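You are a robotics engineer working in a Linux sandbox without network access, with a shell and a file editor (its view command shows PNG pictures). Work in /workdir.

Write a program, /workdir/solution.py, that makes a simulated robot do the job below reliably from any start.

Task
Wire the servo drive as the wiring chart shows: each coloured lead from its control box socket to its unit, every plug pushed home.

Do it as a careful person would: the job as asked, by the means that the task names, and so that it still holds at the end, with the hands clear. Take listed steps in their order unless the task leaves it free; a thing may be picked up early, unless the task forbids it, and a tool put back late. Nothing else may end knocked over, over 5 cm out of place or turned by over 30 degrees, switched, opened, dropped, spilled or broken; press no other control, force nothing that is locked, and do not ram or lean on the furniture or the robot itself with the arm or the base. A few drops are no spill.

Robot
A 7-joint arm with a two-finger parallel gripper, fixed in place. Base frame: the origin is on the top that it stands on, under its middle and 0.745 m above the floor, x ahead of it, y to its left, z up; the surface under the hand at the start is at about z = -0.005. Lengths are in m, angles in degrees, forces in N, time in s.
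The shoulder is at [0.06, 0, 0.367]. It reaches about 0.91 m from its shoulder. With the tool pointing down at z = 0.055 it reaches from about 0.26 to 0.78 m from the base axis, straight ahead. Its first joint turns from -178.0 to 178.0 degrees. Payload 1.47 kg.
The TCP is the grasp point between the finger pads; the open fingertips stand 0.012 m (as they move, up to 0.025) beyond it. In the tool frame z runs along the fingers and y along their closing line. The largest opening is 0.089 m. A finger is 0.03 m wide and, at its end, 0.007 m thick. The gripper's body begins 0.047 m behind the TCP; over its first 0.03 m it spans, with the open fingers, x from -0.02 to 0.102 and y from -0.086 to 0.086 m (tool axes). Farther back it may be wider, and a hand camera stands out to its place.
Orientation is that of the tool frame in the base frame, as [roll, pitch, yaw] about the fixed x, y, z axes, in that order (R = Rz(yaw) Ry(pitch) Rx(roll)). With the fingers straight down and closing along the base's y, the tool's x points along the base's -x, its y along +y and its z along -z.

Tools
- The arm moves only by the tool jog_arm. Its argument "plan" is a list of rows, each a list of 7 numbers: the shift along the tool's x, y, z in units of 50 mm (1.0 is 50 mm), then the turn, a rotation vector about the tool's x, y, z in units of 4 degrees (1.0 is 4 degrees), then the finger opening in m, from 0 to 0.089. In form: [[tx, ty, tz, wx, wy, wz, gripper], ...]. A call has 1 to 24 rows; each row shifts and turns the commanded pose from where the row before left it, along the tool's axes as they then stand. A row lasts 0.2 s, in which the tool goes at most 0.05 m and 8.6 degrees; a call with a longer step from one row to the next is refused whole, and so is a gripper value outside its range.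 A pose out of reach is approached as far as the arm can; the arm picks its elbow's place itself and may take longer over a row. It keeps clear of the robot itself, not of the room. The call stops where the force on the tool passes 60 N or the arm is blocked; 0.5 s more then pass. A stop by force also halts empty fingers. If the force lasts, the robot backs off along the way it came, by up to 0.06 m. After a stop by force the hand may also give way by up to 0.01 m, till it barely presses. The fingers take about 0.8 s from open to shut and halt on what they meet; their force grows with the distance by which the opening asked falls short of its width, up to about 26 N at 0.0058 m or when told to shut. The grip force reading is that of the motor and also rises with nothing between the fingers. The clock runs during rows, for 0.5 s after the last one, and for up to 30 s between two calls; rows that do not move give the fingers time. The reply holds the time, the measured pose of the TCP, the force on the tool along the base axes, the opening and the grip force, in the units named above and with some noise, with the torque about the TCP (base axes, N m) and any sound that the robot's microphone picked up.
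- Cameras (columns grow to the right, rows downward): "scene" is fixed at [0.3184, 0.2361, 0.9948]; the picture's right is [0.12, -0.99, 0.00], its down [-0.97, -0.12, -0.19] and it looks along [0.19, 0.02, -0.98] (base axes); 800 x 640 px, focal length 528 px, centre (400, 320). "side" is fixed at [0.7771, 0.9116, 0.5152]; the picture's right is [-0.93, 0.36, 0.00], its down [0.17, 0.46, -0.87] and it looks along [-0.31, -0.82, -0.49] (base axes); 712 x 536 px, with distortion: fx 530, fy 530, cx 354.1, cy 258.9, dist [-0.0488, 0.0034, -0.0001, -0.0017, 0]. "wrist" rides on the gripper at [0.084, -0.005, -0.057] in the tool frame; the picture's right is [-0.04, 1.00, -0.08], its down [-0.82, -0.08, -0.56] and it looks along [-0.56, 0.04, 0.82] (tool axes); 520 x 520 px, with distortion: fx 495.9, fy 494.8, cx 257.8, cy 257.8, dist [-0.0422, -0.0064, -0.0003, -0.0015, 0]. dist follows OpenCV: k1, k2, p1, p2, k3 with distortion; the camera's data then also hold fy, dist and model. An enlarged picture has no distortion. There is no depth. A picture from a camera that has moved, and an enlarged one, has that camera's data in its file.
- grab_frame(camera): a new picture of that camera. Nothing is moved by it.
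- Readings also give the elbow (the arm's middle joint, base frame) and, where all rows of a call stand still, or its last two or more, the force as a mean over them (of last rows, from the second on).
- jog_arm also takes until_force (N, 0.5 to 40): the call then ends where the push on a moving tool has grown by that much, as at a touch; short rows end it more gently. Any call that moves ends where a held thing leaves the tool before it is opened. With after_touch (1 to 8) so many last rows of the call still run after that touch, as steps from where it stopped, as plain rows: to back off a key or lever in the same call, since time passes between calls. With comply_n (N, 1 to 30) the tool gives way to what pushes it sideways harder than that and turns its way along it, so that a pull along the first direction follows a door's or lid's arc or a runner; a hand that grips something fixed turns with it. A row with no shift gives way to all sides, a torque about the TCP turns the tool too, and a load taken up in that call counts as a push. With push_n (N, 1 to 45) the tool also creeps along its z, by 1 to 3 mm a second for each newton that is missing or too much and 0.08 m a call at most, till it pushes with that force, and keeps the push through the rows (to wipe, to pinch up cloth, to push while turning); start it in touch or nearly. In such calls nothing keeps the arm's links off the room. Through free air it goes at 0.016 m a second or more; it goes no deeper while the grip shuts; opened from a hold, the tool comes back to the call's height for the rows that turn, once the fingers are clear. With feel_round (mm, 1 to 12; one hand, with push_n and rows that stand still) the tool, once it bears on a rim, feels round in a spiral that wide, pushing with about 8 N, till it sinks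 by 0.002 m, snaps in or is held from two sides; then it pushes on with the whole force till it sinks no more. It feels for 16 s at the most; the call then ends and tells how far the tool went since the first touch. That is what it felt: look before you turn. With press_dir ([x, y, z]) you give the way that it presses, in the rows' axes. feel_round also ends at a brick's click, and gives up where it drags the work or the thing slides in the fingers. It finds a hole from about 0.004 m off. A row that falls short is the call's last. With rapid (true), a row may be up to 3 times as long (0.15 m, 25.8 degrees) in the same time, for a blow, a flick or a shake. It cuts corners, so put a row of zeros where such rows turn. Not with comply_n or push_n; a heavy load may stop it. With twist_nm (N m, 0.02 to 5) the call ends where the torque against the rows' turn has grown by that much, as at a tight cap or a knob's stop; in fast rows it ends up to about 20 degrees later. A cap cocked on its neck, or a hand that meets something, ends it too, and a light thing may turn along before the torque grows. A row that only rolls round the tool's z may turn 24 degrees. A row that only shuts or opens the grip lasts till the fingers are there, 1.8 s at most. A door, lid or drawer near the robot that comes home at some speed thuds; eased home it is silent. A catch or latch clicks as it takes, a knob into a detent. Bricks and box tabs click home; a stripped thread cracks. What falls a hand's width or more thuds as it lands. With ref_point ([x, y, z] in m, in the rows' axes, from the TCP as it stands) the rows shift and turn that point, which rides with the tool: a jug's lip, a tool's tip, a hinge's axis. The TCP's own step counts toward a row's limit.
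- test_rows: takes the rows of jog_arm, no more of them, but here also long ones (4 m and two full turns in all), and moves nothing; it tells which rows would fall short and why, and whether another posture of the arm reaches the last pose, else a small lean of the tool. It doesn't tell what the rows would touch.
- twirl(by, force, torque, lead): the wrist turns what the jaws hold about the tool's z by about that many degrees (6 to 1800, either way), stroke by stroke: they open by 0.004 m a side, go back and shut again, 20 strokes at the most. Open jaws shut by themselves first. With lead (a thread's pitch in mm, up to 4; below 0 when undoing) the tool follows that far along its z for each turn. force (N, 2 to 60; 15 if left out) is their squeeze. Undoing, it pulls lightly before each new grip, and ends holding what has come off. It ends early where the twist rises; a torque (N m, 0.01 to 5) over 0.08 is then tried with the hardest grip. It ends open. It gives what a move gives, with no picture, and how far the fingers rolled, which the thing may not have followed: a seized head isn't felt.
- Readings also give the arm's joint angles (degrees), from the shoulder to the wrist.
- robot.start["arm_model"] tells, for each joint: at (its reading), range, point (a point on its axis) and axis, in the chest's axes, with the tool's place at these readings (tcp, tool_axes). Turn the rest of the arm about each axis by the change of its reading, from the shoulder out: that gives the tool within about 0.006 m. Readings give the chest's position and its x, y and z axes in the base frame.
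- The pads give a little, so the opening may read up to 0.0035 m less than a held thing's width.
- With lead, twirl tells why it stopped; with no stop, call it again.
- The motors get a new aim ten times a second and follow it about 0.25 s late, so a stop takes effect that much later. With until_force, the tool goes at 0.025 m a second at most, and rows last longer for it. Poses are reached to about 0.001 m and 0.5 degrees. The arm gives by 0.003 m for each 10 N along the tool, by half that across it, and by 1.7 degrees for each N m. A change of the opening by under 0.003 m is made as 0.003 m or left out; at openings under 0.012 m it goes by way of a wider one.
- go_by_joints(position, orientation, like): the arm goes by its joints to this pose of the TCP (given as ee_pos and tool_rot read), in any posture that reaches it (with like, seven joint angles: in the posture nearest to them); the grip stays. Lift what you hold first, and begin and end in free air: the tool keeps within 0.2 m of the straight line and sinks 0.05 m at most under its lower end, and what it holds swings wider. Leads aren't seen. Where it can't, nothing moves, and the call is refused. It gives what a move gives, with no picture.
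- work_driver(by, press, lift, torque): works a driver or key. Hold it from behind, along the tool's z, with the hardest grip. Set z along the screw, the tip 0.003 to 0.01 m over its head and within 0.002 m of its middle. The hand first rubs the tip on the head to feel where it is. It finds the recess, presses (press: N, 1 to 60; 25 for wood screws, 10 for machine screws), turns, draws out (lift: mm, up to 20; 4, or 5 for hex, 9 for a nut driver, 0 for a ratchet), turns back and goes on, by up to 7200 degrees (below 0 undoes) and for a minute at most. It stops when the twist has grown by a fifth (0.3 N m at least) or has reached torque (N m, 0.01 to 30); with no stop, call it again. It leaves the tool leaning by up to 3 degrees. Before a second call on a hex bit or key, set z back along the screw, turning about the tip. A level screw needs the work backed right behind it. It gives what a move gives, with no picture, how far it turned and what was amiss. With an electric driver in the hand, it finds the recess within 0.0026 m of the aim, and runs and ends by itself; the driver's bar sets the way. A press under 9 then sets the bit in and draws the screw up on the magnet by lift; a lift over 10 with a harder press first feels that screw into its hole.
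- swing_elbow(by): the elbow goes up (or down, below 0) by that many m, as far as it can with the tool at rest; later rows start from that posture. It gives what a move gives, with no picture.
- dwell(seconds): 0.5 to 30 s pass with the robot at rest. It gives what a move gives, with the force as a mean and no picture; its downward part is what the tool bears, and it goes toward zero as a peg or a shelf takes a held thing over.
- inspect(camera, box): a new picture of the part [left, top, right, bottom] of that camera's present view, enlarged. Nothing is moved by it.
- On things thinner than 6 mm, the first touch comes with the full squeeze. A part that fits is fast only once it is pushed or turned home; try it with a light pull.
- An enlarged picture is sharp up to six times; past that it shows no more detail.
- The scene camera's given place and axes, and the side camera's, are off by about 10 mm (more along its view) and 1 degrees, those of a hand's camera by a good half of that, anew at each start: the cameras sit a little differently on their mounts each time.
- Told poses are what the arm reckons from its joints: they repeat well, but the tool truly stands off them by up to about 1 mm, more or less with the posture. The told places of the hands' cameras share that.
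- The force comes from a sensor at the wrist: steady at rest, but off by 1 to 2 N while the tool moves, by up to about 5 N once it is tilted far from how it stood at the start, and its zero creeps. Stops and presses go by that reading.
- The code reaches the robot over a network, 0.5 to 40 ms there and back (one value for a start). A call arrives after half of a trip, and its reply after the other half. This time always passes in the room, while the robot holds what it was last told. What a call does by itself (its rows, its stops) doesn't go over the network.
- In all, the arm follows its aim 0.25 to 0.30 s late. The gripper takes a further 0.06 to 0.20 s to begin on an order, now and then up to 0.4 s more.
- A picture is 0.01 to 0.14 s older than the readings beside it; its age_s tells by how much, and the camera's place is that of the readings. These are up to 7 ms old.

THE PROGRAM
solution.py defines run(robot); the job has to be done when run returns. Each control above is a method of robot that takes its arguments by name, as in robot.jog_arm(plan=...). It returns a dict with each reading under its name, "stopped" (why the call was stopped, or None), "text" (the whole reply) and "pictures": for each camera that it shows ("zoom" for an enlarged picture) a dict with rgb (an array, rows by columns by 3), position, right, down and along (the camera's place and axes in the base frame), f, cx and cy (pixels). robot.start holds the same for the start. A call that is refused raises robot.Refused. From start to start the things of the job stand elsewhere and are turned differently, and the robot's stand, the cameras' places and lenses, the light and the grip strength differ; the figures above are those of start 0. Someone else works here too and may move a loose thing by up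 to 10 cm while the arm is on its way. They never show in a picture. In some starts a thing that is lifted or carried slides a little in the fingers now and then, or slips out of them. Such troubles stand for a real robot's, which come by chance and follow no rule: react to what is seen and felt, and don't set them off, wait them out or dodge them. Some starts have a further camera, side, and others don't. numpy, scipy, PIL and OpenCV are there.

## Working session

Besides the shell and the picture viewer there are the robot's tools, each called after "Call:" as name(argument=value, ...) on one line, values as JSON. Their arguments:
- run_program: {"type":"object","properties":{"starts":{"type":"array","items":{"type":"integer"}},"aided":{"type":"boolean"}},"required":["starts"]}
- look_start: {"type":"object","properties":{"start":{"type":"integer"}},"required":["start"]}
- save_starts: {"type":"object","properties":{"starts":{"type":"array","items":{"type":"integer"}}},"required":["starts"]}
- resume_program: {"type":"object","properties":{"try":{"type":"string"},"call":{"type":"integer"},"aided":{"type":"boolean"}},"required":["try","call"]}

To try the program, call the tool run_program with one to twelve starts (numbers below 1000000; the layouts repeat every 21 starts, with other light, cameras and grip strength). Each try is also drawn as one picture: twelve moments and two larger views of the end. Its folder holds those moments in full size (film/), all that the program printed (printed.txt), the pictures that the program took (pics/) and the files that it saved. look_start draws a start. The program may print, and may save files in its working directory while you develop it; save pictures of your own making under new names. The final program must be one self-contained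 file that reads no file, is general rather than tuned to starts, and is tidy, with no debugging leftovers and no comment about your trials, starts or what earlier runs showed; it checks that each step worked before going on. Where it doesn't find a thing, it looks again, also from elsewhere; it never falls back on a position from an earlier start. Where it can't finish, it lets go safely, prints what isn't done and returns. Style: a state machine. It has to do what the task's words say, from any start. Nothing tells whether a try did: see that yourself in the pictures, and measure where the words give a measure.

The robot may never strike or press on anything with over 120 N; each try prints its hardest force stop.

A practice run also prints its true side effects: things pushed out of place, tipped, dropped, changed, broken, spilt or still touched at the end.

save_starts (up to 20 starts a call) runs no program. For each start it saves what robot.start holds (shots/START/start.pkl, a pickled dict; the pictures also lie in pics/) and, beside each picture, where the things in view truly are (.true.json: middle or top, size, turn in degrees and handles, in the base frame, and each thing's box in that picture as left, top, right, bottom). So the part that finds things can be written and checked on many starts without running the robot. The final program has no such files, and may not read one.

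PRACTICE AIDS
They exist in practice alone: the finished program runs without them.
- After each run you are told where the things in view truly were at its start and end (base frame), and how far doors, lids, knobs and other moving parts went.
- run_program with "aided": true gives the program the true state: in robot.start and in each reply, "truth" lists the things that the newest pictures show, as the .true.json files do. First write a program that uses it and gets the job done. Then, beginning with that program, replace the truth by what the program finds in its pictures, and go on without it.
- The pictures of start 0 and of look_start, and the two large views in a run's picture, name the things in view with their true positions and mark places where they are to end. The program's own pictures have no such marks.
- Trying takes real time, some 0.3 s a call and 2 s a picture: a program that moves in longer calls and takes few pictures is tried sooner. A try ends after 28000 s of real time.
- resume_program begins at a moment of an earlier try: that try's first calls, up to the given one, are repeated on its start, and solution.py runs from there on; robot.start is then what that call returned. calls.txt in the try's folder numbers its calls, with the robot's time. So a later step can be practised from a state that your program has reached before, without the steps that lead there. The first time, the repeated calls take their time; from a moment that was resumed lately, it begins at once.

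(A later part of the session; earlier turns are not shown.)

```bash
cd /workdir && wc -l src/*.py && cat src/a_base.py src/b_arm.py
```

```text
  198 src/a_base.py
  114 src/b_arm.py
   81 src/c_row.py
   62 src/d_room.py
   65 src/dev.py
  218 src/e_leads.py
   61 src/f_chart.py
  258 src/g_plan.py
  479 src/h_job.py
 1536 total
"""Wires the servo drive as its chart shows.

A state machine (class Job) finds the row of units, measures the sockets, reads the chart and then takes one plug
after the other to its socket. Lengths are in m, angles in degrees, forces in N.
"""
from collections import Counter
from dataclasses import dataclass, replace
from functools import cache
from itertools import product

import cv2
import numpy as np
from scipy import ndimage
from scipy.optimize import least_squares, linear_sum_assignment
from scipy.spatial.distance import cdist
from scipy.spatial.transform import Rotation

UP = np.array([0.0, 0.0, 1.0])
COLOURS = ("red", "yellow", "green", "blue")

# The hand.
WIDE = 0.089                # full opening
TIP = 0.025                 # nearly shut fingertips beyond the TCP
PINCH = 0.018               # opening round a cable
LEAN, UNIT_LEAN = 4.0, 12.0     # the hand leans back from a plug's pin, which keeps its body off the tall units

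# Rough shapes of the things; places and exact sizes are measured.
SOCKET_HEIGHT = 0.042
SOCKET_RADIUS = 0.0047
SOCKET_PITCH = 0.042
BOX_HEIGHT = 0.088
UNIT_DEPTH = 0.07
UNIT_PLACES = (-0.28, -0.17, 0.17, 0.28)
PLUG_RADIUS = 0.008
BODY, PIN, BOOT = 0.029, 0.012, 0.009       # lengths of a plug's coloured body, its pin and its black boot
BOOT_RADIUS, CABLE_RADIUS = 0.0045, 0.002
CABLE_LENGTH = 0.345
SPREAD = 0.04               # how far to either side the plugs of a lead hang when it is held by its middle

TOW = 5.0                   # the most that a lead is pulled with, which leaves its other plug in its socket
HOME = 0.0025               # a plug that is seen to stand off its socket by more is not home
MOST_TROUBLES = 30

# Where a hole is felt for, to the left and up. The fingers centre a plug, but it may be held with its nose up or down.
SEARCH = [(0.002 * left, 0.0012 * up) for left, up in (
    (0, 0), (0, -2), (0, 2), (0, -4), (0, -6), (1, 1), (-1, 1), (1, -1), (-1, -1), (0, -8), (0, 4), (0, -10))]


class Trouble(Exception):
    """A step did not work."""


# ---------------------------------------------------------------------------------------------------- geometry

def toward(heading):
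    return np.array([np.cos(np.radians(heading)), np.sin(np.radians(heading)), 0.0])


def heading_of(vector):
    return float(np.degrees(np.arctan2(vector[1], vector[0])))


def wrap(angle):
    return (angle + 180.0) % 360.0 - 180.0


def norm(vector):
    return np.linalg.norm(vector, axis=-1)


def gap(points, others):
    """The least distance, seen from above, between two sets of points."""
    return cdist(np.atleast_2d(points)[:, :2], np.atleast_2d(others)[:, :2]).min(initial=np.inf)


def lengths_along(line):
    return np.r_[0, np.cumsum(norm(np.diff(line, axis=0)))]


def corners(low, high):
    return np.array(list(product(*zip(low, high))))


@dataclass(frozen=True)
class Frame:
    """Level axes at a place: to the right, ahead along the heading, and up."""
    origin: np.ndarray
    heading: float

    @property
    def axes(self):
        return np.array([toward(self.heading - 90), toward(self.heading), UP])

    def world(self, local):
        return self.origin + np.asarray(local, float) @ self.axes

    def local(self, world):
        return (np.asarray(world, float) - self.origin) @ self.axes.T


@dataclass(frozen=True)
class Pose:
    """A pose of the TCP. The camera looks along the heading, which is not wrapped, so that it tells the wrist's turn.
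    With lean the fingers point ahead, with roll to the left."""
    at: np.ndarray
    heading: float
    lean: float = 0.0
    roll: float = 0.0

    @property
    def axes(self):
        turn = Rotation.from_euler("ZXY", [self.heading, self.roll, -self.lean], degrees=True)
        return turn.as_matrix() * [-1, 1, -1]

    @staticmethod
    def of(reading, near_heading):
        axes = Rotation.from_euler("xyz", reading["tool_rot"], degrees=True).as_matrix()
        heading, roll, pitch = Rotation.from_matrix(axes * [-1, 1, -1]).as_euler("ZXY", degrees=True)
        return Pose(np.array(reading["ee_pos"], float), near_heading + wrap(heading - near_heading), -pitch, roll)

    def world(self, local):
        return self.at + np.asarray(local, float) @ self.axes.T

    def local(self, world):
        return (np.asarray(world, float) - self.at) @ self.axes

    def shifted(self, shift):
        return replace(self, at=self.at + shift)

    def backed(self, distance):
        return self.shifted(-distance * self.axes[:, 2])

    def placing(self, local, world):
        """The pose of the same attitude that has a point of the tool at a place."""
        return self.shifted(world - self.world(local))

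    def blend(self, other, share):
        return Pose(*(a + share * (b - a) for a, b in zip(vars(self).values(), vars(other).values())))


class View:
    """A picture with its camera. The error is a shift and a turn of the camera, in its own axes."""

    def __init__(self, picture, error=np.zeros(6)):
        told = np.array([picture["right"], picture["down"], picture["along"]], float)
        self.picture = picture
        self.rgb = np.ascontiguousarray(picture["rgb"], np.uint8)
        self.eye = np.array(picture["position"], float) + error[:3] @ told
        self.axes = Rotation.from_rotvec(error[3:]).as_matrix() @ told
        self.focal = np.array([picture["f"], picture.get("fy", picture["f"])], float)
        self.centre = np.array([picture["cx"], picture["cy"]], float) - 0.5
        self.dist = np.array(picture.get("dist", np.zeros(5)), float)

    def project(self, points):
        seen = (np.asarray(points, float) - self.eye) @ self.axes.T
        x, y = np.moveaxis(seen[..., :2] / np.maximum(seen[..., 2:], 0.01), -1, 0)
        k1, k2, p1, p2, k3 = self.dist
        rr = np.minimum(x * x + y * y, 1.0)
        radial = 1 + rr * (k1 + rr * (k2 + rr * k3)) + 2 * (p1 * y + p2 * x)
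        return np.stack([x * radial + p2 * rr, y * radial + p1 * rr], -1) * self.focal + self.centre

    def shows(self, points, border=2):
        pixels = self.project(points)
        return np.all((pixels >= border) & (pixels < np.array(self.rgb.shape[1::-1]) - 1 - border), -1)

    def sample(self, points, image=None):
        """The picture, or an image of its size, at a two-dimensional array of places."""
        pixels = self.project(points).astype(np.float32)
        image = self.rgb if image is None else image
        return cv2.remap(image, pixels, None, cv2.INTER_LINEAR, borderMode=cv2.BORDER_REPLICATE)

    def marks(self, points, mask):
        return (self.sample(points, mask.astype(np.float32)) > 0.5) & self.shows(points)

    def covered(self, solids):
        """The mask of the pixels that convex solids, each given by its corners, cover."""
        mask = np.zeros(self.rgb.shape[:2], np.uint8)
        for solid in solids:
            if ((solid - self.eye) @ self.axes[2]).max() > 0.02:
                cv2.fillConvexPoly(mask, cv2.convexHull(self.project(solid).round().astype(np.int32)), 1)
        return mask > 0


def grid(origin, across, down, width, height, step):
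    """Places on a plane round the origin, as the rows and columns of an image."""
    columns = np.arange(-round(width / step / 2), round(width / step / 2) + 1) * step
    rows = np.arange(-round(height / step / 2), round(height / step / 2) + 1) * step
    return origin + columns[None, :, None] * across + rows[:, None, None] * down


def peak(score):
    return np.unravel_index(np.argmax(score), score.shape)


def correlate(image, kernel):
    return cv2.filter2D(image.astype(np.float32), -1, kernel.astype(np.float32), borderType=cv2.BORDER_REPLICATE)


# ----------------------------------------------------------------------------------------------------- the arm

class Arm:
    """Moves the tool through poses and keeps track of the commanded one."""

    def __init__(self, robot):
        self.robot = robot
        self.reading = start = robot.start
        model = start["arm_model"]
        joints = np.array(model["point"], float)
        self.shoulder = np.array(start["chest position"], float) + joints[1]
        self.stretch = norm(joints[3] - joints[1]) + norm(joints[5] - joints[3])
        wrist = (joints[5] - model["tcp"]) @ Pose.of(start, 0.0).axes
        self.wrist_back, self.wrist_aside = -wrist[2], norm(wrist[:2])
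        self.aim = Pose.of(start, 180 + self.azimuth(start["ee_pos"]) - start["joint angles"][6])
        self.opening = WIDE
        self.camera_error = np.zeros(6)
        self.first_pose = self.aim
        self.sounds = ""

    @property
    def pose(self):
        return Pose.of(self.reading, self.aim.heading)

    @property
    def load(self):
        """The force on the tool and the torque about the TCP."""
        return np.array([self.reading.get("mean force", self.reading["contact_force"]), self.reading["torque"]], float)

    @property
    def width(self):
        return self.reading["grip_width"]

    @property
    def twisted(self):
        angles = self.reading["joint angles"]
        return abs(angles[2]) > 45 or abs(angles[4]) > 60

    def azimuth(self, place):
        return heading_of(place - self.shoulder)

    def wrist(self, pose):
        return pose.backed(self.wrist_back).at

    def wrist_turn(self, pose):
        """The last joint's angle at this pose with the elbow up."""
        return 180 + self.azimuth(self.wrist(pose)) - pose.heading

    def reaches(self, pose, spare):
        flange = pose.local(self.shoulder) + [0, 0, self.wrist_back]
        distance = np.hypot(norm(flange[:2]) - self.wrist_aside, flange[2])
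        folded = gap(self.wrist(pose), self.shoulder) < 0.23 + spare
        return distance < self.stretch - spare and not folded and abs(self.wrist_turn(pose)) < 180

    def looking_at(self, target, distance, attitude):
        """The pose of that attitude which has the target in the middle of the hand camera's picture."""
        view = View(self.robot.start["pictures"]["wrist"], self.camera_error)
        return attitude.placing(self.first_pose.local(view.eye + distance * view.axes[2]), target)

    def look(self):
        return View(self.robot.grab_frame(camera="wrist")["pictures"]["wrist"], self.camera_error)

    def steps(self, poses, step, turn):
        """Poses along the way and the rows that lead to them."""
        way, rows, last = [], [], self.aim
        for pose in poses:
            angle = norm([pose.heading - last.heading, pose.lean - last.lean, pose.roll - last.roll])
            count = int(max(1, np.ceil(norm(pose.at - last.at) / step), np.ceil(angle / turn)))
            way += [last.blend(pose, (i + 1) / count) for i in range(count)]
            last = pose
        for before, after in zip([self.aim] + way, way):
            spin = Rotation.from_matrix(before.axes.T @ after.axes).as_rotvec(degrees=True)
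            rows.append([*(before.local(after.at) / 0.05).tolist(), *(spin / 4).tolist(), self.opening])
        return way, rows

    def can_follow(self, *poses):
        return "would fall short" not in self.robot.test_rows(plan=self.steps(poses, 0.1, 25)[1][:24])["text"]

    def move(self, *poses, step=0.04, turn=6.0, settle=0, **options):
        """Goes through the poses; False where the arm was stopped or fell short."""
        way, rows = self.steps(poses + poses[-1:] * settle, step, turn)
        for first in range(0, len(rows), 24):
            self.reading = self.robot.jog_arm(plan=rows[first:first + 24], **options)
            self.sounds += str(self.reading.get("heard", ""))
            self.aim = way[first:first + 24][-1]
            if self.reading["stopped"] or "out of reach" in self.reading["text"]:
                self.aim = self.pose
                return False
        return True

    def go(self, *poses, **options):
        if not self.move(*poses, **options):
            raise Trouble("the arm was stopped" if self.reading["stopped"] else "the arm fell short")

    def go_exactly(self, pose, **options):
        """Goes to a pose and then makes up for what the arm stays behind it."""
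        self.go(pose, settle=2, **options)
        for _ in range(3):
            miss = pose.at - self.pose.at
            if 0.0006 < norm(miss) and norm(self.aim.at + miss - pose.at) < 0.004:
                self.go(self.aim.shifted(0.7 * miss), settle=2)

    def swing_to(self, pose):
        """Goes to a pose by the joints and ends with the elbow up and the arm untwisted."""
        like = [self.azimuth(pose.at), 0, 0, 120, 0, 60, self.wrist_turn(pose)]
        orientation = Rotation.from_matrix(pose.axes).as_euler("xyz", degrees=True)
        self.reading = self.robot.go_by_joints(position=pose.at.tolist(), orientation=orientation.tolist(), like=like)
        self.aim = Pose.of(self.reading, 180 + like[0] - self.reading["joint angles"][6])

    def grip(self, opening):
        self.opening = float(opening)
        self.move(self.aim, settle=2)
```

```bash
cd /workdir && sed -n 1,420p src/h_job.py
```

```text
# ----------------------------------------------------------------------------------------------------- the job

class Job:
    """The state machine. Each state is a method that returns the next state, or raises Trouble."""

    def __init__(self, robot):
        self.robot = robot
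        self.arm = Arm(robot)
        self.row = self.room = self.move = None
        self.sockets = {}           # 0 to 3 on the control box and 4 to 7 on the units, each from the left
        self.labels = []
        self.wiring = {}            # for each colour its two sockets, the one that is farther from the robot first
        self.seated = {}            # for each socket with a plug in it, the move that put it there
        self.home = {}              # for each socket whose plug is home, how far that was seen to stand off
        self.laid = None            # the colour of the lead that has just been laid out anew
        self.pluggings, self.layings, self.pushes = Counter(), Counter(), Counter()
        self.offsets = [0.0005 * UP]        # how far from their reckoned places the holes were felt
        self.holding = False
        self.no_load = np.zeros((2, 3))
        self.troubles = 0
        self.fresh_start = self.find_row

    @property
    def near(self):
        """1 if the robot stands to the right of the row's middle, else -1."""
        return np.sign(self.row.local(self.arm.shoulder)[0])

    def open_sockets(self, colour):
        return [socket for socket in self.wiring[colour] if socket not in self.seated]

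    def socket_frame(self, socket):
        return Frame(self.sockets[socket], self.row.heading)

    def run(self):
        state = self.find_row
        while state:
            self.robot.note('STATE', state.__name__)
            try:
                state = state()
            except (Trouble, self.robot.Refused) as trouble:
                print(self.robot.n, end=' '); self.robot.note('TROUBLE', trouble); self.robot.side('trouble')
                print(f"{state.__name__}: {trouble}")
                self.troubles += 1
                state = self.report if state == self.recover else self.recover

    # Getting about.

    def way_to(self, pose):
        """The way to a pose, straight or over whatever is between."""
        ends = [self.arm.aim, pose]
        needed = min(0.015, 0.9 * self.room.clearance(ends, self.arm.opening))
        for height in (0.0, 0.16, 0.24, 0.3):
            way = [end.shifted((height - end.at[2]) * UP) for end in ends if end.at[2] < height] + [pose]
            if self.room.clearance(self.arm.steps(way, 0.02, 10)[0], self.arm.opening) >= needed:
                return way
        raise Trouble("there is no free way")

    def travel(self, pose):
        self.arm.go(*self.way_to(pose), settle=2)

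    def go_to_middle(self):
        arm = self.arm
        arm.opening = WIDE
        middle = Pose(self.row.world([0, -0.17, 0.3]), self.row.heading)
        there = arm.move(*self.way_to(middle))
        if not there:
            arm.move(replace(arm.aim, at=middle.at))
        if arm.twisted or not there:
            arm.swing_to(middle)

    def view_from(self, pose):
        """A picture from a pose; None, with the hand back in the middle, if the arm does not get there."""
        return self.arm.look() if self.arm.move(*self.way_to(pose), settle=2) else self.go_to_middle()

    def view_of(self, target, distance, turn=0.0, lean=0.0, roll=0.0):
        """A picture of the target, from as near to that attitude as the arm gets; None if it gets nowhere near.
        After a trouble the things are seen from another distance."""
        arm = self.arm
        distance *= (1.0, 1.07, 0.94)[self.troubles % 3]
        for tried in sorted(range(-50, 51, 5), key=lambda tried: abs(tried - roll)):
            pose = arm.looking_at(target, distance, Pose(target, self.row.heading + turn, lean, tried))
            in_the_open = pose.at[2] > 0.08 and gap(pose.at, arm.shoulder) > 0.26
            if in_the_open and arm.reaches(pose, 0.032) and self.room.clearance([pose], WIDE) > 0.025:
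                return self.view_from(pose)
        return None

    def hand_mask(self, view):
        return view.covered([self.arm.pose.world(corners(*box)) for box in finger_boxes(self.arm.width - 0.004)[:6]])

    def overview(self):
        """Looks over the table. A plug that is no longer in its socket counts as loose again."""
        self.go_to_middle()
        views = []
        for across in (-0.28, 0.28, 0):
            view = self.view_of(self.row.world([across * self.near, -0.2, 0]), 0.5, lean=-10)
            if view:
                views.append((view, self.hand_mask(view)))
        if self.arm.twisted:
            self.go_to_middle()
        for view, hand in views:
            masks = colour_masks(view)
            for socket, move in list(self.seated.items()):
                body = grid(self.socket_frame(socket).world([0, -BODY / 2, 0]), *self.row.axes[:2], 0.008, 0.02, 0.002)
                if view.shows(body).all() and view.marks(body, masks[move.colour] | hand).mean() < 0.2:
                    print('gone', move.colour, socket)
                    self.unseat(socket)
        table = Table(views, self.row, self.room, self.row.world([0, -0.2, 0]), 1.04, 0.56)
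        self.robot.draw(self, table, views)
        return table

    def unseat(self, socket):
        del self.seated[socket], self.room.plugs[socket], self.pushes[socket]
        self.home.pop(socket, None)

    # States that find things.

    def find_row(self):
        """Finds the control box in the scene picture, with the arm drawn aside if need be, and then from close by."""
        arm = self.arm
        for swing in (0, 50, -100, None):
            view = View(self.robot.grab_frame(camera="scene")["pictures"]["scene"])
            middle = view.eye + view.axes[2] * (BOX_HEIGHT - view.eye[2]) / view.axes[2, 2]
            score, row = find_control_box(view, middle, 1.2, 0.004, range(0, 360, 4))
            if score > 0.7:
                break
            if swing is None:
                raise Trouble("the control box is not to be seen")
            drawn_in = arm.shoulder + 0.3 * toward(arm.azimuth(arm.aim.at) + swing) + 0.1 * UP
            arm.go(arm.aim.shifted((drawn_in - arm.aim.at) * UP), Pose(drawn_in, arm.aim.heading + swing))
        azimuth = arm.azimuth(row.origin)
        self.row = row = Frame(row.origin, azimuth + (row.heading - azimuth) % 360)
        self.room = Room(row, UNIT_PLACES)
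        middle, top = row.world([[0, -0.17, 0.3], [0, UNIT_DEPTH / 2, BOX_HEIGHT]])
        arm.go(arm.aim.shifted(min(0, -0.03 - row.local(arm.aim.at)[1]) * row.axes[1]))
        arm.move(Pose(middle, 180 + arm.azimuth(middle) - np.clip(arm.wrist_turn(arm.aim), -120, 120)))
        arm.swing_to(Pose(middle, row.heading))
        view = self.view_of(top, 0.33) or arm.look()
        score, self.row = find_control_box(view, top, 0.36, 0.0015, row.heading + np.arange(-6, 7))
        self.robot.note('row score', score)
        if score < 0.62:
            raise Trouble("the control box is not where it seemed to be")
        self.room = Room(self.row, UNIT_PLACES)
        return self.measure_sockets

    def measure_sockets(self):
        """Sights the holes from many sides and distances, which also gives the error of the hand camera."""
        arm, near = self.arm, self.near
        sightings, self.sockets, arm.camera_error = [], {}, np.zeros(6)

        def sight(numbers, across, width, height, aside, *viewpoint):
            middle, target = self.row.world([[across, 0, SOCKET_HEIGHT], [across + aside, 0, SOCKET_HEIGHT]])
            view = self.view_of(target, *viewpoint)
            holes = dict(zip(numbers, find_holes(view, self.row, middle, width, height, len(numbers)) if view else []))
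            if len(holes) == len(numbers):
                new = [(number, view.picture, view.project(hole)) for number, hole in holes.items()]
                *fit, misses = adjust(sightings + new, self.row, holes | self.sockets, arm.camera_error)
                self.robot.note('misses', misses.round(1))
                if misses.max() < 6:
                    self.row, self.sockets, arm.camera_error = fit
                    sightings.extend(new)

        for viewpoint in ((0, 0.26, 0, 25), (0, 0.2, 0, 25), (-0.08, 0.35, 0, 25), (0.08, 0.35, 0, 25),
                          (0, 0.26, 30, 15, -30), (0, 0.26, 30, 10, 30), (0, 0.26, -25, 15, 30), (0, 0.26, -25, 10, -30)):
            sight((0, 1, 2, 3), 0.0, 0.165, 0.03 if sightings else 0.04, *viewpoint)
        for side, numbers in ((-1, (4, 5)), (1, (6, 7))):
            self.go_to_middle()
            viewpoints = ((0.26, -25, 22), (0.3, -15, 5), (0.22, -15, 12)) if side == near else (
                (0.22, 0, 25), (0.26, 25, 25), (0.32, 10, 20))
            for distance, turn, lean in viewpoints:
                sight(numbers, 0.227 * side, 0.19, 0.016, 0, distance, turn * near, lean)
        if any(sum(seen == number for seen, _, _ in sightings) < (5 if number < 4 else 2) for number in range(8)):
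            raise Trouble("not all sockets were found")
        print('cal', (arm.camera_error * 1000).round(1), len(sightings), (self.row.local([self.sockets[n] for n in range(8)])[:, 0] * 1000).round(1))
        self.labels = [[] for _ in range(8)]
        for number, picture, _ in sightings:
            label = socket_label(View(picture, arm.camera_error), self.row, self.sockets[number], number < 4)
            if label is not None:
                self.labels[number].append(label)
        self.room = Room(self.row, [self.row.local(self.sockets[number])[0] for number in range(4, 8)])
        return self.read_chart

    def read_chart(self):
        """Matches the letters and names on the chart with those over the sockets."""
        self.go_to_middle()
        for across, distance, lean in ((0, 0.5, 52), (-0.1, 0.55, 48), (0.1, 0.55, 48), (0, 0.42, 58)):
            target = self.row.world([across, 0.16, 0.28])
            view = self.view_of(target, distance, lean=lean)
            bars = chart_bars(view, grid(target, self.row.axes[0], -UP, 0.8, 0.4, 0.001)) if view else []
            if sorted(colour for colour, _ in bars) != sorted(COLOURS):
                continue
            letters, names = chart_lines(view, bars)
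            outlets, units = pair_up(letters, self.labels[:4]), pair_up(names, self.labels[4:])
            if outlets is not None and units is not None:
                for (colour, _), *pair in zip(bars, outlets.tolist(), (units + 4).tolist()):
                    self.wiring[colour] = sorted(pair, key=lambda n: self.near * self.row.local(self.sockets[n])[0])
                self.robot.note(self.wiring)
                return self.touch_table
        raise Trouble("the chart could not be read")

    def touch_table(self):
        """Feels for the table's height on a free spot."""
        arm, things = self.arm, self.overview().points(COLOURS)
        spots = grid(self.row.world([0, -0.15, 0]), *self.row.axes[:2], 0.24, 0.2, 0.02).reshape(-1, 3)
        spot = max(spots, key=lambda spot: min(gap(spot, things), 0.06) - 0.05 * gap(spot, self.row.origin))
        pose = Pose(spot + TIP * UP, self.row.heading)
        arm.opening = 0.02
        self.travel(pose.shifted(0.02 * UP))
        missed = arm.move(pose.shifted(-0.012 * UP), step=0.001, until_force=3)
        self.room.table = arm.pose.at[2] - TIP
        self.robot.note('table', self.room.table, self.row.origin[2], self.robot.table_z())
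        arm.go(pose.shifted(0.1 * UP))
        if missed or abs(self.room.table - spot[2]) > 0.005:
            raise Trouble("the table is not where it seemed to be")
        self.fresh_start = self.survey
        return self.survey

    # States that handle the leads.

    def survey(self):
        if len(self.seated) == 8:
            return self.review
        self.move = move = Planner(self, self.overview(), 0.0015).choose()
        if not move:
            raise Trouble("no lead is seen that can be gripped")
        self.robot.note('MOVE', move.colour, move.socket)
        (self.pluggings if move.plug else self.layings)[move.colour] += 1
        self.troubles += self.layings[move.colour] > 2
        return self.approach if self.troubles < MOST_TROUBLES else self.report

    def approach(self):
        """Looks at the lead from close over it and sets the grip right."""
        for _ in range(3):
            move = self.move
            self.arm.opening = 0.06
            self.travel(move.grip.backed(0.075))
            view = self.arm.look()
            table = Table([(view, self.hand_mask(view))], self.row, self.room, move.grip.at, 0.24, 0.24)
            self.move = Planner(self, table).refine(move)
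            if not self.move:
                self.move = move; self.robot.keep('lost', self, view)
                raise Trouble("the lead is not where it was, or can't be gripped")
            if gap(self.move.grip.at, move.grip.at) < 0.008:
                return self.pick
        raise Trouble("the lead keeps moving")

    def take(self, grip, opening, closed=0.0):
        """Comes down along the fingers to a pose and closes them."""
        arm = self.arm
        arm.opening = opening
        arm.go(*self.way_to(grip.backed(0.05)), settle=4)
        self.no_load = arm.load
        arm.move(grip.backed(0.001), step=0.004, until_force=4)
        if norm(arm.pose.at - grip.at) > 0.006:
            self.robot.keep('met', self, arm.look())
            raise Trouble("the fingers met something")
        arm.go_exactly(grip)
        arm.grip(closed)

    def pick(self):
        self.take(self.move.grip, self.move.opening)
        self.robot.keep('gripped', self, self.arm.look())
        self.check_hold()
        return self.carry if self.move.plug else self.lay_out

    def check_hold(self):
        least, most = (0.012, 0.0185) if self.move.plug else (0.0008, 0.0055)
        self.holding = least < self.arm.width < most
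        if not self.holding:
            raise Trouble(f"the fingers don't hold the lead {self.arm.width}")

    def tow(self, *poses):
        """Takes the held lead as near to each pose as the arm gets. It goes on after a tug that does not last."""
        arm = self.arm
        for pose in poses:
            for tries_left in (2, 1, 0):
                arm.move(pose, step=0.02, until_force=TOW)
                self.check_hold()
                if not arm.reading["stopped"]:
                    break
                if norm(arm.load[0] - self.no_load[0]) > 2 or not tries_left:
                    raise Trouble("the lead has caught on something")

    def lay_out(self):
        arm, move = self.arm, self.move
        self.tow(arm.aim.backed(0.006), *move.way)
        if arm.aim.at[2] > move.way[-1].at[2] + 0.01:
            raise Trouble("the arm fell short")
        self.laid, self.pluggings[move.colour] = move.colour, 0
        self.let_go()
        return self.survey

    def carry(self):
        """Takes the plug to its socket, allowing for where it has come to sit between the fingers."""
        arm, move = self.arm, self.move
        middle = np.r_[move.plug.frame.origin[:2], self.room.table + arm.width / 2]
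        front = arm.pose.local(middle + move.plug.length / 2 * toward(arm.pose.heading)) * [1, 0, 1]
        for home in move.homes:
            home = self.robot.tilted(self, home.placing(front, self.sockets[move.socket]))
            before = home.shifted(-(PIN + 0.008) * self.row.axes[1])
            way = arm.aim.backed(0.085), before.backed(0.045), before
            if arm.can_follow(*way, home):
                self.move = replace(move, homes=(home,))
                self.tow(*way)
                self.robot.keep('carried', self, arm.look())
                return self.find_hole
        raise Trouble("the arm can't take the plug to its socket from here")

    def short_of_home(self):
        return (self.move.homes[0].at - self.arm.pose.at) @ self.row.axes[1]

    def plug_axes(self):
        """The directions to the left of the held plug and up from it, as it is rolled in its socket."""
        left = self.move.homes[0].axes[:, 1]
        return np.array([left, np.cross(self.row.axes[1], left)])

    def under_home(self):
        return (self.move.homes[0].at - self.arm.pose.at) @ self.plug_axes()[1]

    def press(self, push):
        """One step toward pushing the plug with that force, giving way to what pushes or tilts its pin."""
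        arm, home = self.arm, self.move.homes[0]
        right, ahead, _ = self.row.axes
        pin = home.local(self.sockets[self.move.socket] + 0.7 * PIN * ahead)
        force, torque = arm.load - self.no_load
        tilt = 7.0 * (torque - np.cross(arm.pose.axes @ pin, force))
        error = force + push * ahead
        attitude = replace(arm.aim, heading=np.clip(arm.aim.heading + tilt[2], home.heading - 6, home.heading + 6),
                           lean=np.clip(arm.aim.lean + tilt @ right, home.lean - 4, home.lean + 10))
        shift = 0.00025 * (error + (error @ ahead) * ahead)
        arm.move(attitude.placing(pin, arm.aim.world(pin) + shift), step=0.002, settle=3)
        self.robot.pressed(self, push, pin)
        if arm.width < 0.002:
            self.check_hold()

    def find_hole(self):
        """Tries the pin where the hole is expected, going by the plugs so far, and then round it, till it goes in."""
        arm, home, ahead = self.arm, self.move.homes[0], self.row.axes[1]
        arm.sounds, inside = "", PIN / 2
        for offset in np.array(SEARCH) @ self.plug_axes() + np.median(self.offsets, 0):
            target = home.shifted(offset)
            arm.go_exactly(target.shifted(-(PIN + 0.008) * ahead), step=0.004)
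            self.no_load = arm.load
            arm.move(target, step=0.002, until_force=3)
            arm.move(arm.aim, settle=2)
            touch = self.short_of_home()
            for push in (6, 9, 12, 14, 14):
                self.press(push)
                if self.short_of_home() < max(touch - 0.0025, inside):
                    if self.under_home() > 0.003:
                        return self.level_plug
                    self.offsets.append(arm.pose.at + self.short_of_home() * ahead - home.at)
                    return self.push_home
            inside = touch - 0.0025
            print('x', end='')
            arm.go(arm.pose.shifted(-0.005 * ahead), step=0.003)
            self.check_hold()
        raise Trouble("the pin does not find the hole")

    def level_plug(self):
        """A plug that found the hole with the hand low is held nose up, and is levered level between the fingers."""
        arm = self.arm
        for push in (14, 16, 16):
            self.press(push)
        rise = 0.75 * self.under_home() + 0.002
        arm.move(arm.aim.shifted(rise * self.plug_axes()[1]), step=0.001, settle=2, until_force=20)
        self.robot.pressed(self, -1, self.move.homes[0].local(self.sockets[self.move.socket] + 0.7 * PIN * self.row.axes[1]))
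        return self.push_home

    def push(self, most):
        """Pushes harder and harder till the plug has snapped in, once more after that, and eases off again."""
        for push in [*range(16, most + 1, 4), most]:
            snapped = "snap" in self.arm.sounds
            self.press(push)
            if snapped or self.short_of_home() < -PIN / 2:
                break
        self.arm.move(self.arm.pose, step=0.002, settle=2)
        self.press(2)
        self.press(0)
        self.robot.inserted(self)

    def push_home(self):
        move = self.move
        self.seated[move.socket], self.holding = move, False
        self.room.add_plug(move.socket, self.socket_frame(move.socket))
        self.push(40)
        self.let_go()
        return self.check_plug

    def plug_views(self):
        """Pictures of the plug of the present move, from close over it and then from farther off."""
        yield self.view_from(self.move.homes[0].backed(0.075))
        for distance in (0.23, 0.3):
            yield self.view_of(self.socket_frame(self.move.socket).world([0, -BODY, 0]), distance, lean=10)

    def stand_off(self):
        """Looks how far the plug of the present move stands off its socket."""
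        move = self.move
        self.arm.opening = 0.06
        for view in filter(None, self.plug_views()):
            reach = plug_reach(view, move.colour, self.socket_frame(move.socket))
            self.robot.keep('seated', self, view); self.robot.note('OFF', move.colour, move.socket, reach and round(1000 * (reach - BODY * gap(self.sockets[0], self.sockets[3]) / (3 * SOCKET_PITCH)), 1))
            if reach:
                return reach - BODY * gap(self.sockets[0], self.sockets[3]) / (3 * SOCKET_PITCH)
        self.unseat(move.socket)
        raise Trouble(f"the {move.colour} plug is not seen in its socket")

    def check_plug(self):
        """A plug is home if it looks so, and has snapped in or has not yielded to a second push."""
        move, off = self.move, self.stand_off()
        snapped = "snap" in self.arm.sounds and off < 2 * HOME
        if not snapped and (off > HOME or not self.pushes[move.socket]):
            return self.push_again
        self.home[move.socket] = off
        self.laid, self.pluggings[move.colour], self.layings[move.colour] = None, 0, 0
        return self.survey

    def push_again(self):
        """Grips a plug that is not home anew and pushes it: by its body, and next time from behind its shoulder.
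        The third time it is given up, to be drawn out and laid down."""
        arm, move = self.arm, self.move
```

```bash
cd /workdir && sed -n 421,900p src/h_job.py; cat src/dev.py
```

```text
        ahead = self.row.axes[1]
        self.troubles += 1
        self.pushes[move.socket] += 1
        self.home.pop(move.socket, None)
        print('push again', self.robot.n, move.colour, move.socket)
        behind, closed = (0.026, 0.0105) if self.pushes[move.socket] == 2 else (0.0, 0.0)
        self.take(move.homes[0].shifted(-(self.stand_off() + behind) * ahead), 0.024, closed)
        if self.pushes[move.socket] > 2:
            self.check_hold()
            self.unseat(move.socket)
            raise Trouble(f"the {move.colour} plug does not go home")
        arm.sounds = ""
        for push in (4, 8, 12):
            self.press(push)
        self.push(44)
        arm.move(arm.aim.shifted(-behind / 6 * ahead))
        self.let_go()
        return self.check_plug

    def let_go(self):
        self.holding = False
        self.arm.grip(max(0.024, self.arm.opening))
        self.arm.move(self.arm.aim.backed(0.06), step=0.02, until_force=TOW)

    # States that begin anew, or end.

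    def recover(self):
        """Lays a held lead back where it was taken, or else where it is, and gets the hand clear."""
        arm, move = self.arm, self.move
        arm.move(arm.pose, step=0.002)
        if self.holding:
            way = [move.grip.backed(0.003)]
            if move.plug and gap(arm.aim.at, move.homes[0].at) < 2 * PIN:
                out = arm.aim.shifted((self.short_of_home() - 2 * PIN) * self.row.axes[1])
                arm.move(out, step=0.003)
                way = [out.backed(0.045), move.grip.backed(0.085)] + way
            if not arm.move(*way, step=0.02, until_force=TOW):
                arm.move(arm.aim.shifted((way[-1].at - arm.aim.at) * UP), step=0.004, until_force=TOW)
        if self.holding or arm.aim.at[2] < 0.12:
            self.let_go()
        return self.fresh_start if self.troubles < MOST_TROUBLES else self.report

    def review(self):
        """Looks from close by whether every plug is still home."""
        for socket, self.move in list(self.seated.items()):
            self.go_to_middle()
            if socket not in self.home or self.stand_off() > self.home[socket] + HOME:
                return self.push_again
        self.go_to_middle()
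        return self.report

    def report(self):
        done = [colour for colour, sockets in self.wiring.items() if all(socket in self.home for socket in sockets)]
        undone = [colour for colour in COLOURS if colour not in done]
        print(f"Not done, not home at both ends: {', '.join(undone)}." if undone else "All four leads are wired.")


def run(robot):
    Job(robot).run()


# ---- development only
import pickle, time, traceback
np.set_printoptions(precision=4, suppress=True, linewidth=200)
class Spy:
    def __init__(s, robot):
        s._r = robot; s.start = robot.start; s.Refused = robot.Refused; s.n = 0; s.log = []; s.f = open('trace.txt', 'w'); s.truth = robot.start.get('truth', []); s.kept = [dict(tag='start', n=-1, start={**robot.start, 'pictures': {'wrist': robot.start['pictures']['wrist']}})]; s.presses = []
    def note(s, *a):
        print(*a, file=s.f, flush=True)
    def __getattr__(s, name):
        def call(**kw):
            r = getattr(s._r, name)(**kw); s.n += 1
            skip = ('t:', 'ee_pos', 'tool_rot', 'contact_force', 'torque:', 'grip_width', 'gripper_force', 'joint', 'elbow', 'chest', 'taken', 'mean force')
            extra = [l[:110] for l in r['text'].split('\n') if not l.startswith(skip)]
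            opts = {k: (len(v) if k == 'plan' else v) for k, v in kw.items() if k not in ('press_dir', 'like', 'position', 'orientation')}
            s.note(' ', s.n, name, opts, *([r['t'], r['ee_pos'], r['tool_rot'], 'F', r['contact_force'], 'g', r['grip_width'], 'q', [round(q) for q in r['joint angles']]] if 'ee_pos' in r else []), extra)
            s.log.append(dict(n=s.n, name=name, kw=kw, reply={k: v for k, v in r.items() if k != 'pictures'}))
            if r['pictures'] and 'truth' in r: s.truth = r['truth']
            return r
        return call
    def table_z(s):
        return [t['foot_top_z'][0] for t in s.truth if 'plug' in t['name']][:3]
    def keep(s, tag, job, view):
        m = job.move
        s.kept.append(dict(tag=tag, n=s.n, colour=m.colour, socket=m.socket, pose=vars(job.arm.pose), grip=vars(m.grip), way=[vars(p) for p in m.way + m.homes[:1]], plug=m.plug and (m.plug.frame.origin, m.plug.frame.heading, m.plug.length), width=job.arm.width, err=job.arm.camera_error, truth=s.truth, picture=view.picture))
    def tilted(s, job, home):
        th = (12, 8, 8, 12, 16, 16, -10, 5)[len(job.seated)] * (job.move.socket not in s.__dict__.setdefault('tried', set()))
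        s.tried.add(job.move.socket)
        print(' tilt', th, 'socket', job.move.socket, end=' ')
        piv = job.sockets[job.move.socket] - BODY * job.row.axes[1] * (th > 0)
        turned = replace(home, lean=home.lean + th)
        return turned.placing(home.local(piv), piv)
    def pressed(s, job, push, pin):
        arm, home, A = job.arm, job.move.homes[0], job.row.axes
        f, t = arm.load - job.no_load
        m = t - np.cross(arm.pose.axes @ pin, f)
        s.presses.append((push, *((arm.pose.world(pin) - home.world(pin)) @ A.T * 1000).round(1), *(f @ A.T).round(1), *(m @ A.T)[[0, 2]].round(2), round(arm.pose.lean - home.lean, 1), round(arm.pose.heading - home.heading, 1), arm.width * 1000))
    def inserted(s, job):
        s.note('INSERT', s.n, job.move.colour, job.move.socket, 'roll', job.move.homes[0].roll, 'first', np.array(s.presses[0][1:4]), 'end', np.array(s.presses[-1])[[1, 2, 3, 9, 10]], 'max', -min(p[5] for p in s.presses), job.arm.sounds)
        s.note(np.array(s.presses)); s.presses = []
        if 'snap' not in job.arm.sounds: print('no snap', s.n, job.move.colour, job.move.socket)
    def side(s, tag):
        if 'side' in s.start['pictures']:
            cv2.imwrite(f'side{s.n:04d}.png', s.grab_frame(camera='side')['pictures']['side']['rgb'][:, :, ::-1])
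    def draw(s, job, table, views):
        places = grid(job.row.world([0, -0.19, job.room.table - job.row.origin[2]]), job.row.axes[0], -job.row.axes[1], 0.84, 0.56, 0.0015)
        im = np.zeros(places.shape, np.uint8); best = np.full(places.shape[:2], np.inf)
        for view, hand in views:
            off = np.where(view.shows(places) & ~view.marks(places, hand), norm(view.project(places) - view.centre), np.inf)
            im[off < best] = view.sample(places)[off < best]; best = np.minimum(best, off)
        px = lambda p: (int((job.row.local(p)[0] + 0.42) / 0.0015), int((0.09 - job.row.local(p)[1]) / 0.0015))
        for p in table.plugs:
            cv2.line(im, px(p.frame.origin), px(p.frame.world([0, 0.035, 0])), (255, 0, 255), 1)
        for c in COLOURS:
            for q in table.line(c)[:99 * bool(job.open_sockets(c))]: cv2.circle(im, px(q), 1, (255, 255, 255), -1)
        cv2.imwrite(f'plan{s.n:04d}.png', im[:, :, ::-1])
        s.kept.append(dict(tag='table', n=s.n, row=vars(job.row), sockets=job.sockets, seated=set(job.seated), wiring=job.wiring, z=job.room.table, err=job.arm.camera_error, views=[(v.picture, h) for v, h in views], aim=vars(job.arm.aim)))
    def close(s):
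        pickle.dump(s.log, open('log.pkl', 'wb')); pickle.dump(s.kept, open('kept.pkl', 'wb'))
_run = run
def run(robot):
    robot = Spy(robot)
    try: _run(robot)
    finally: robot.close()
```

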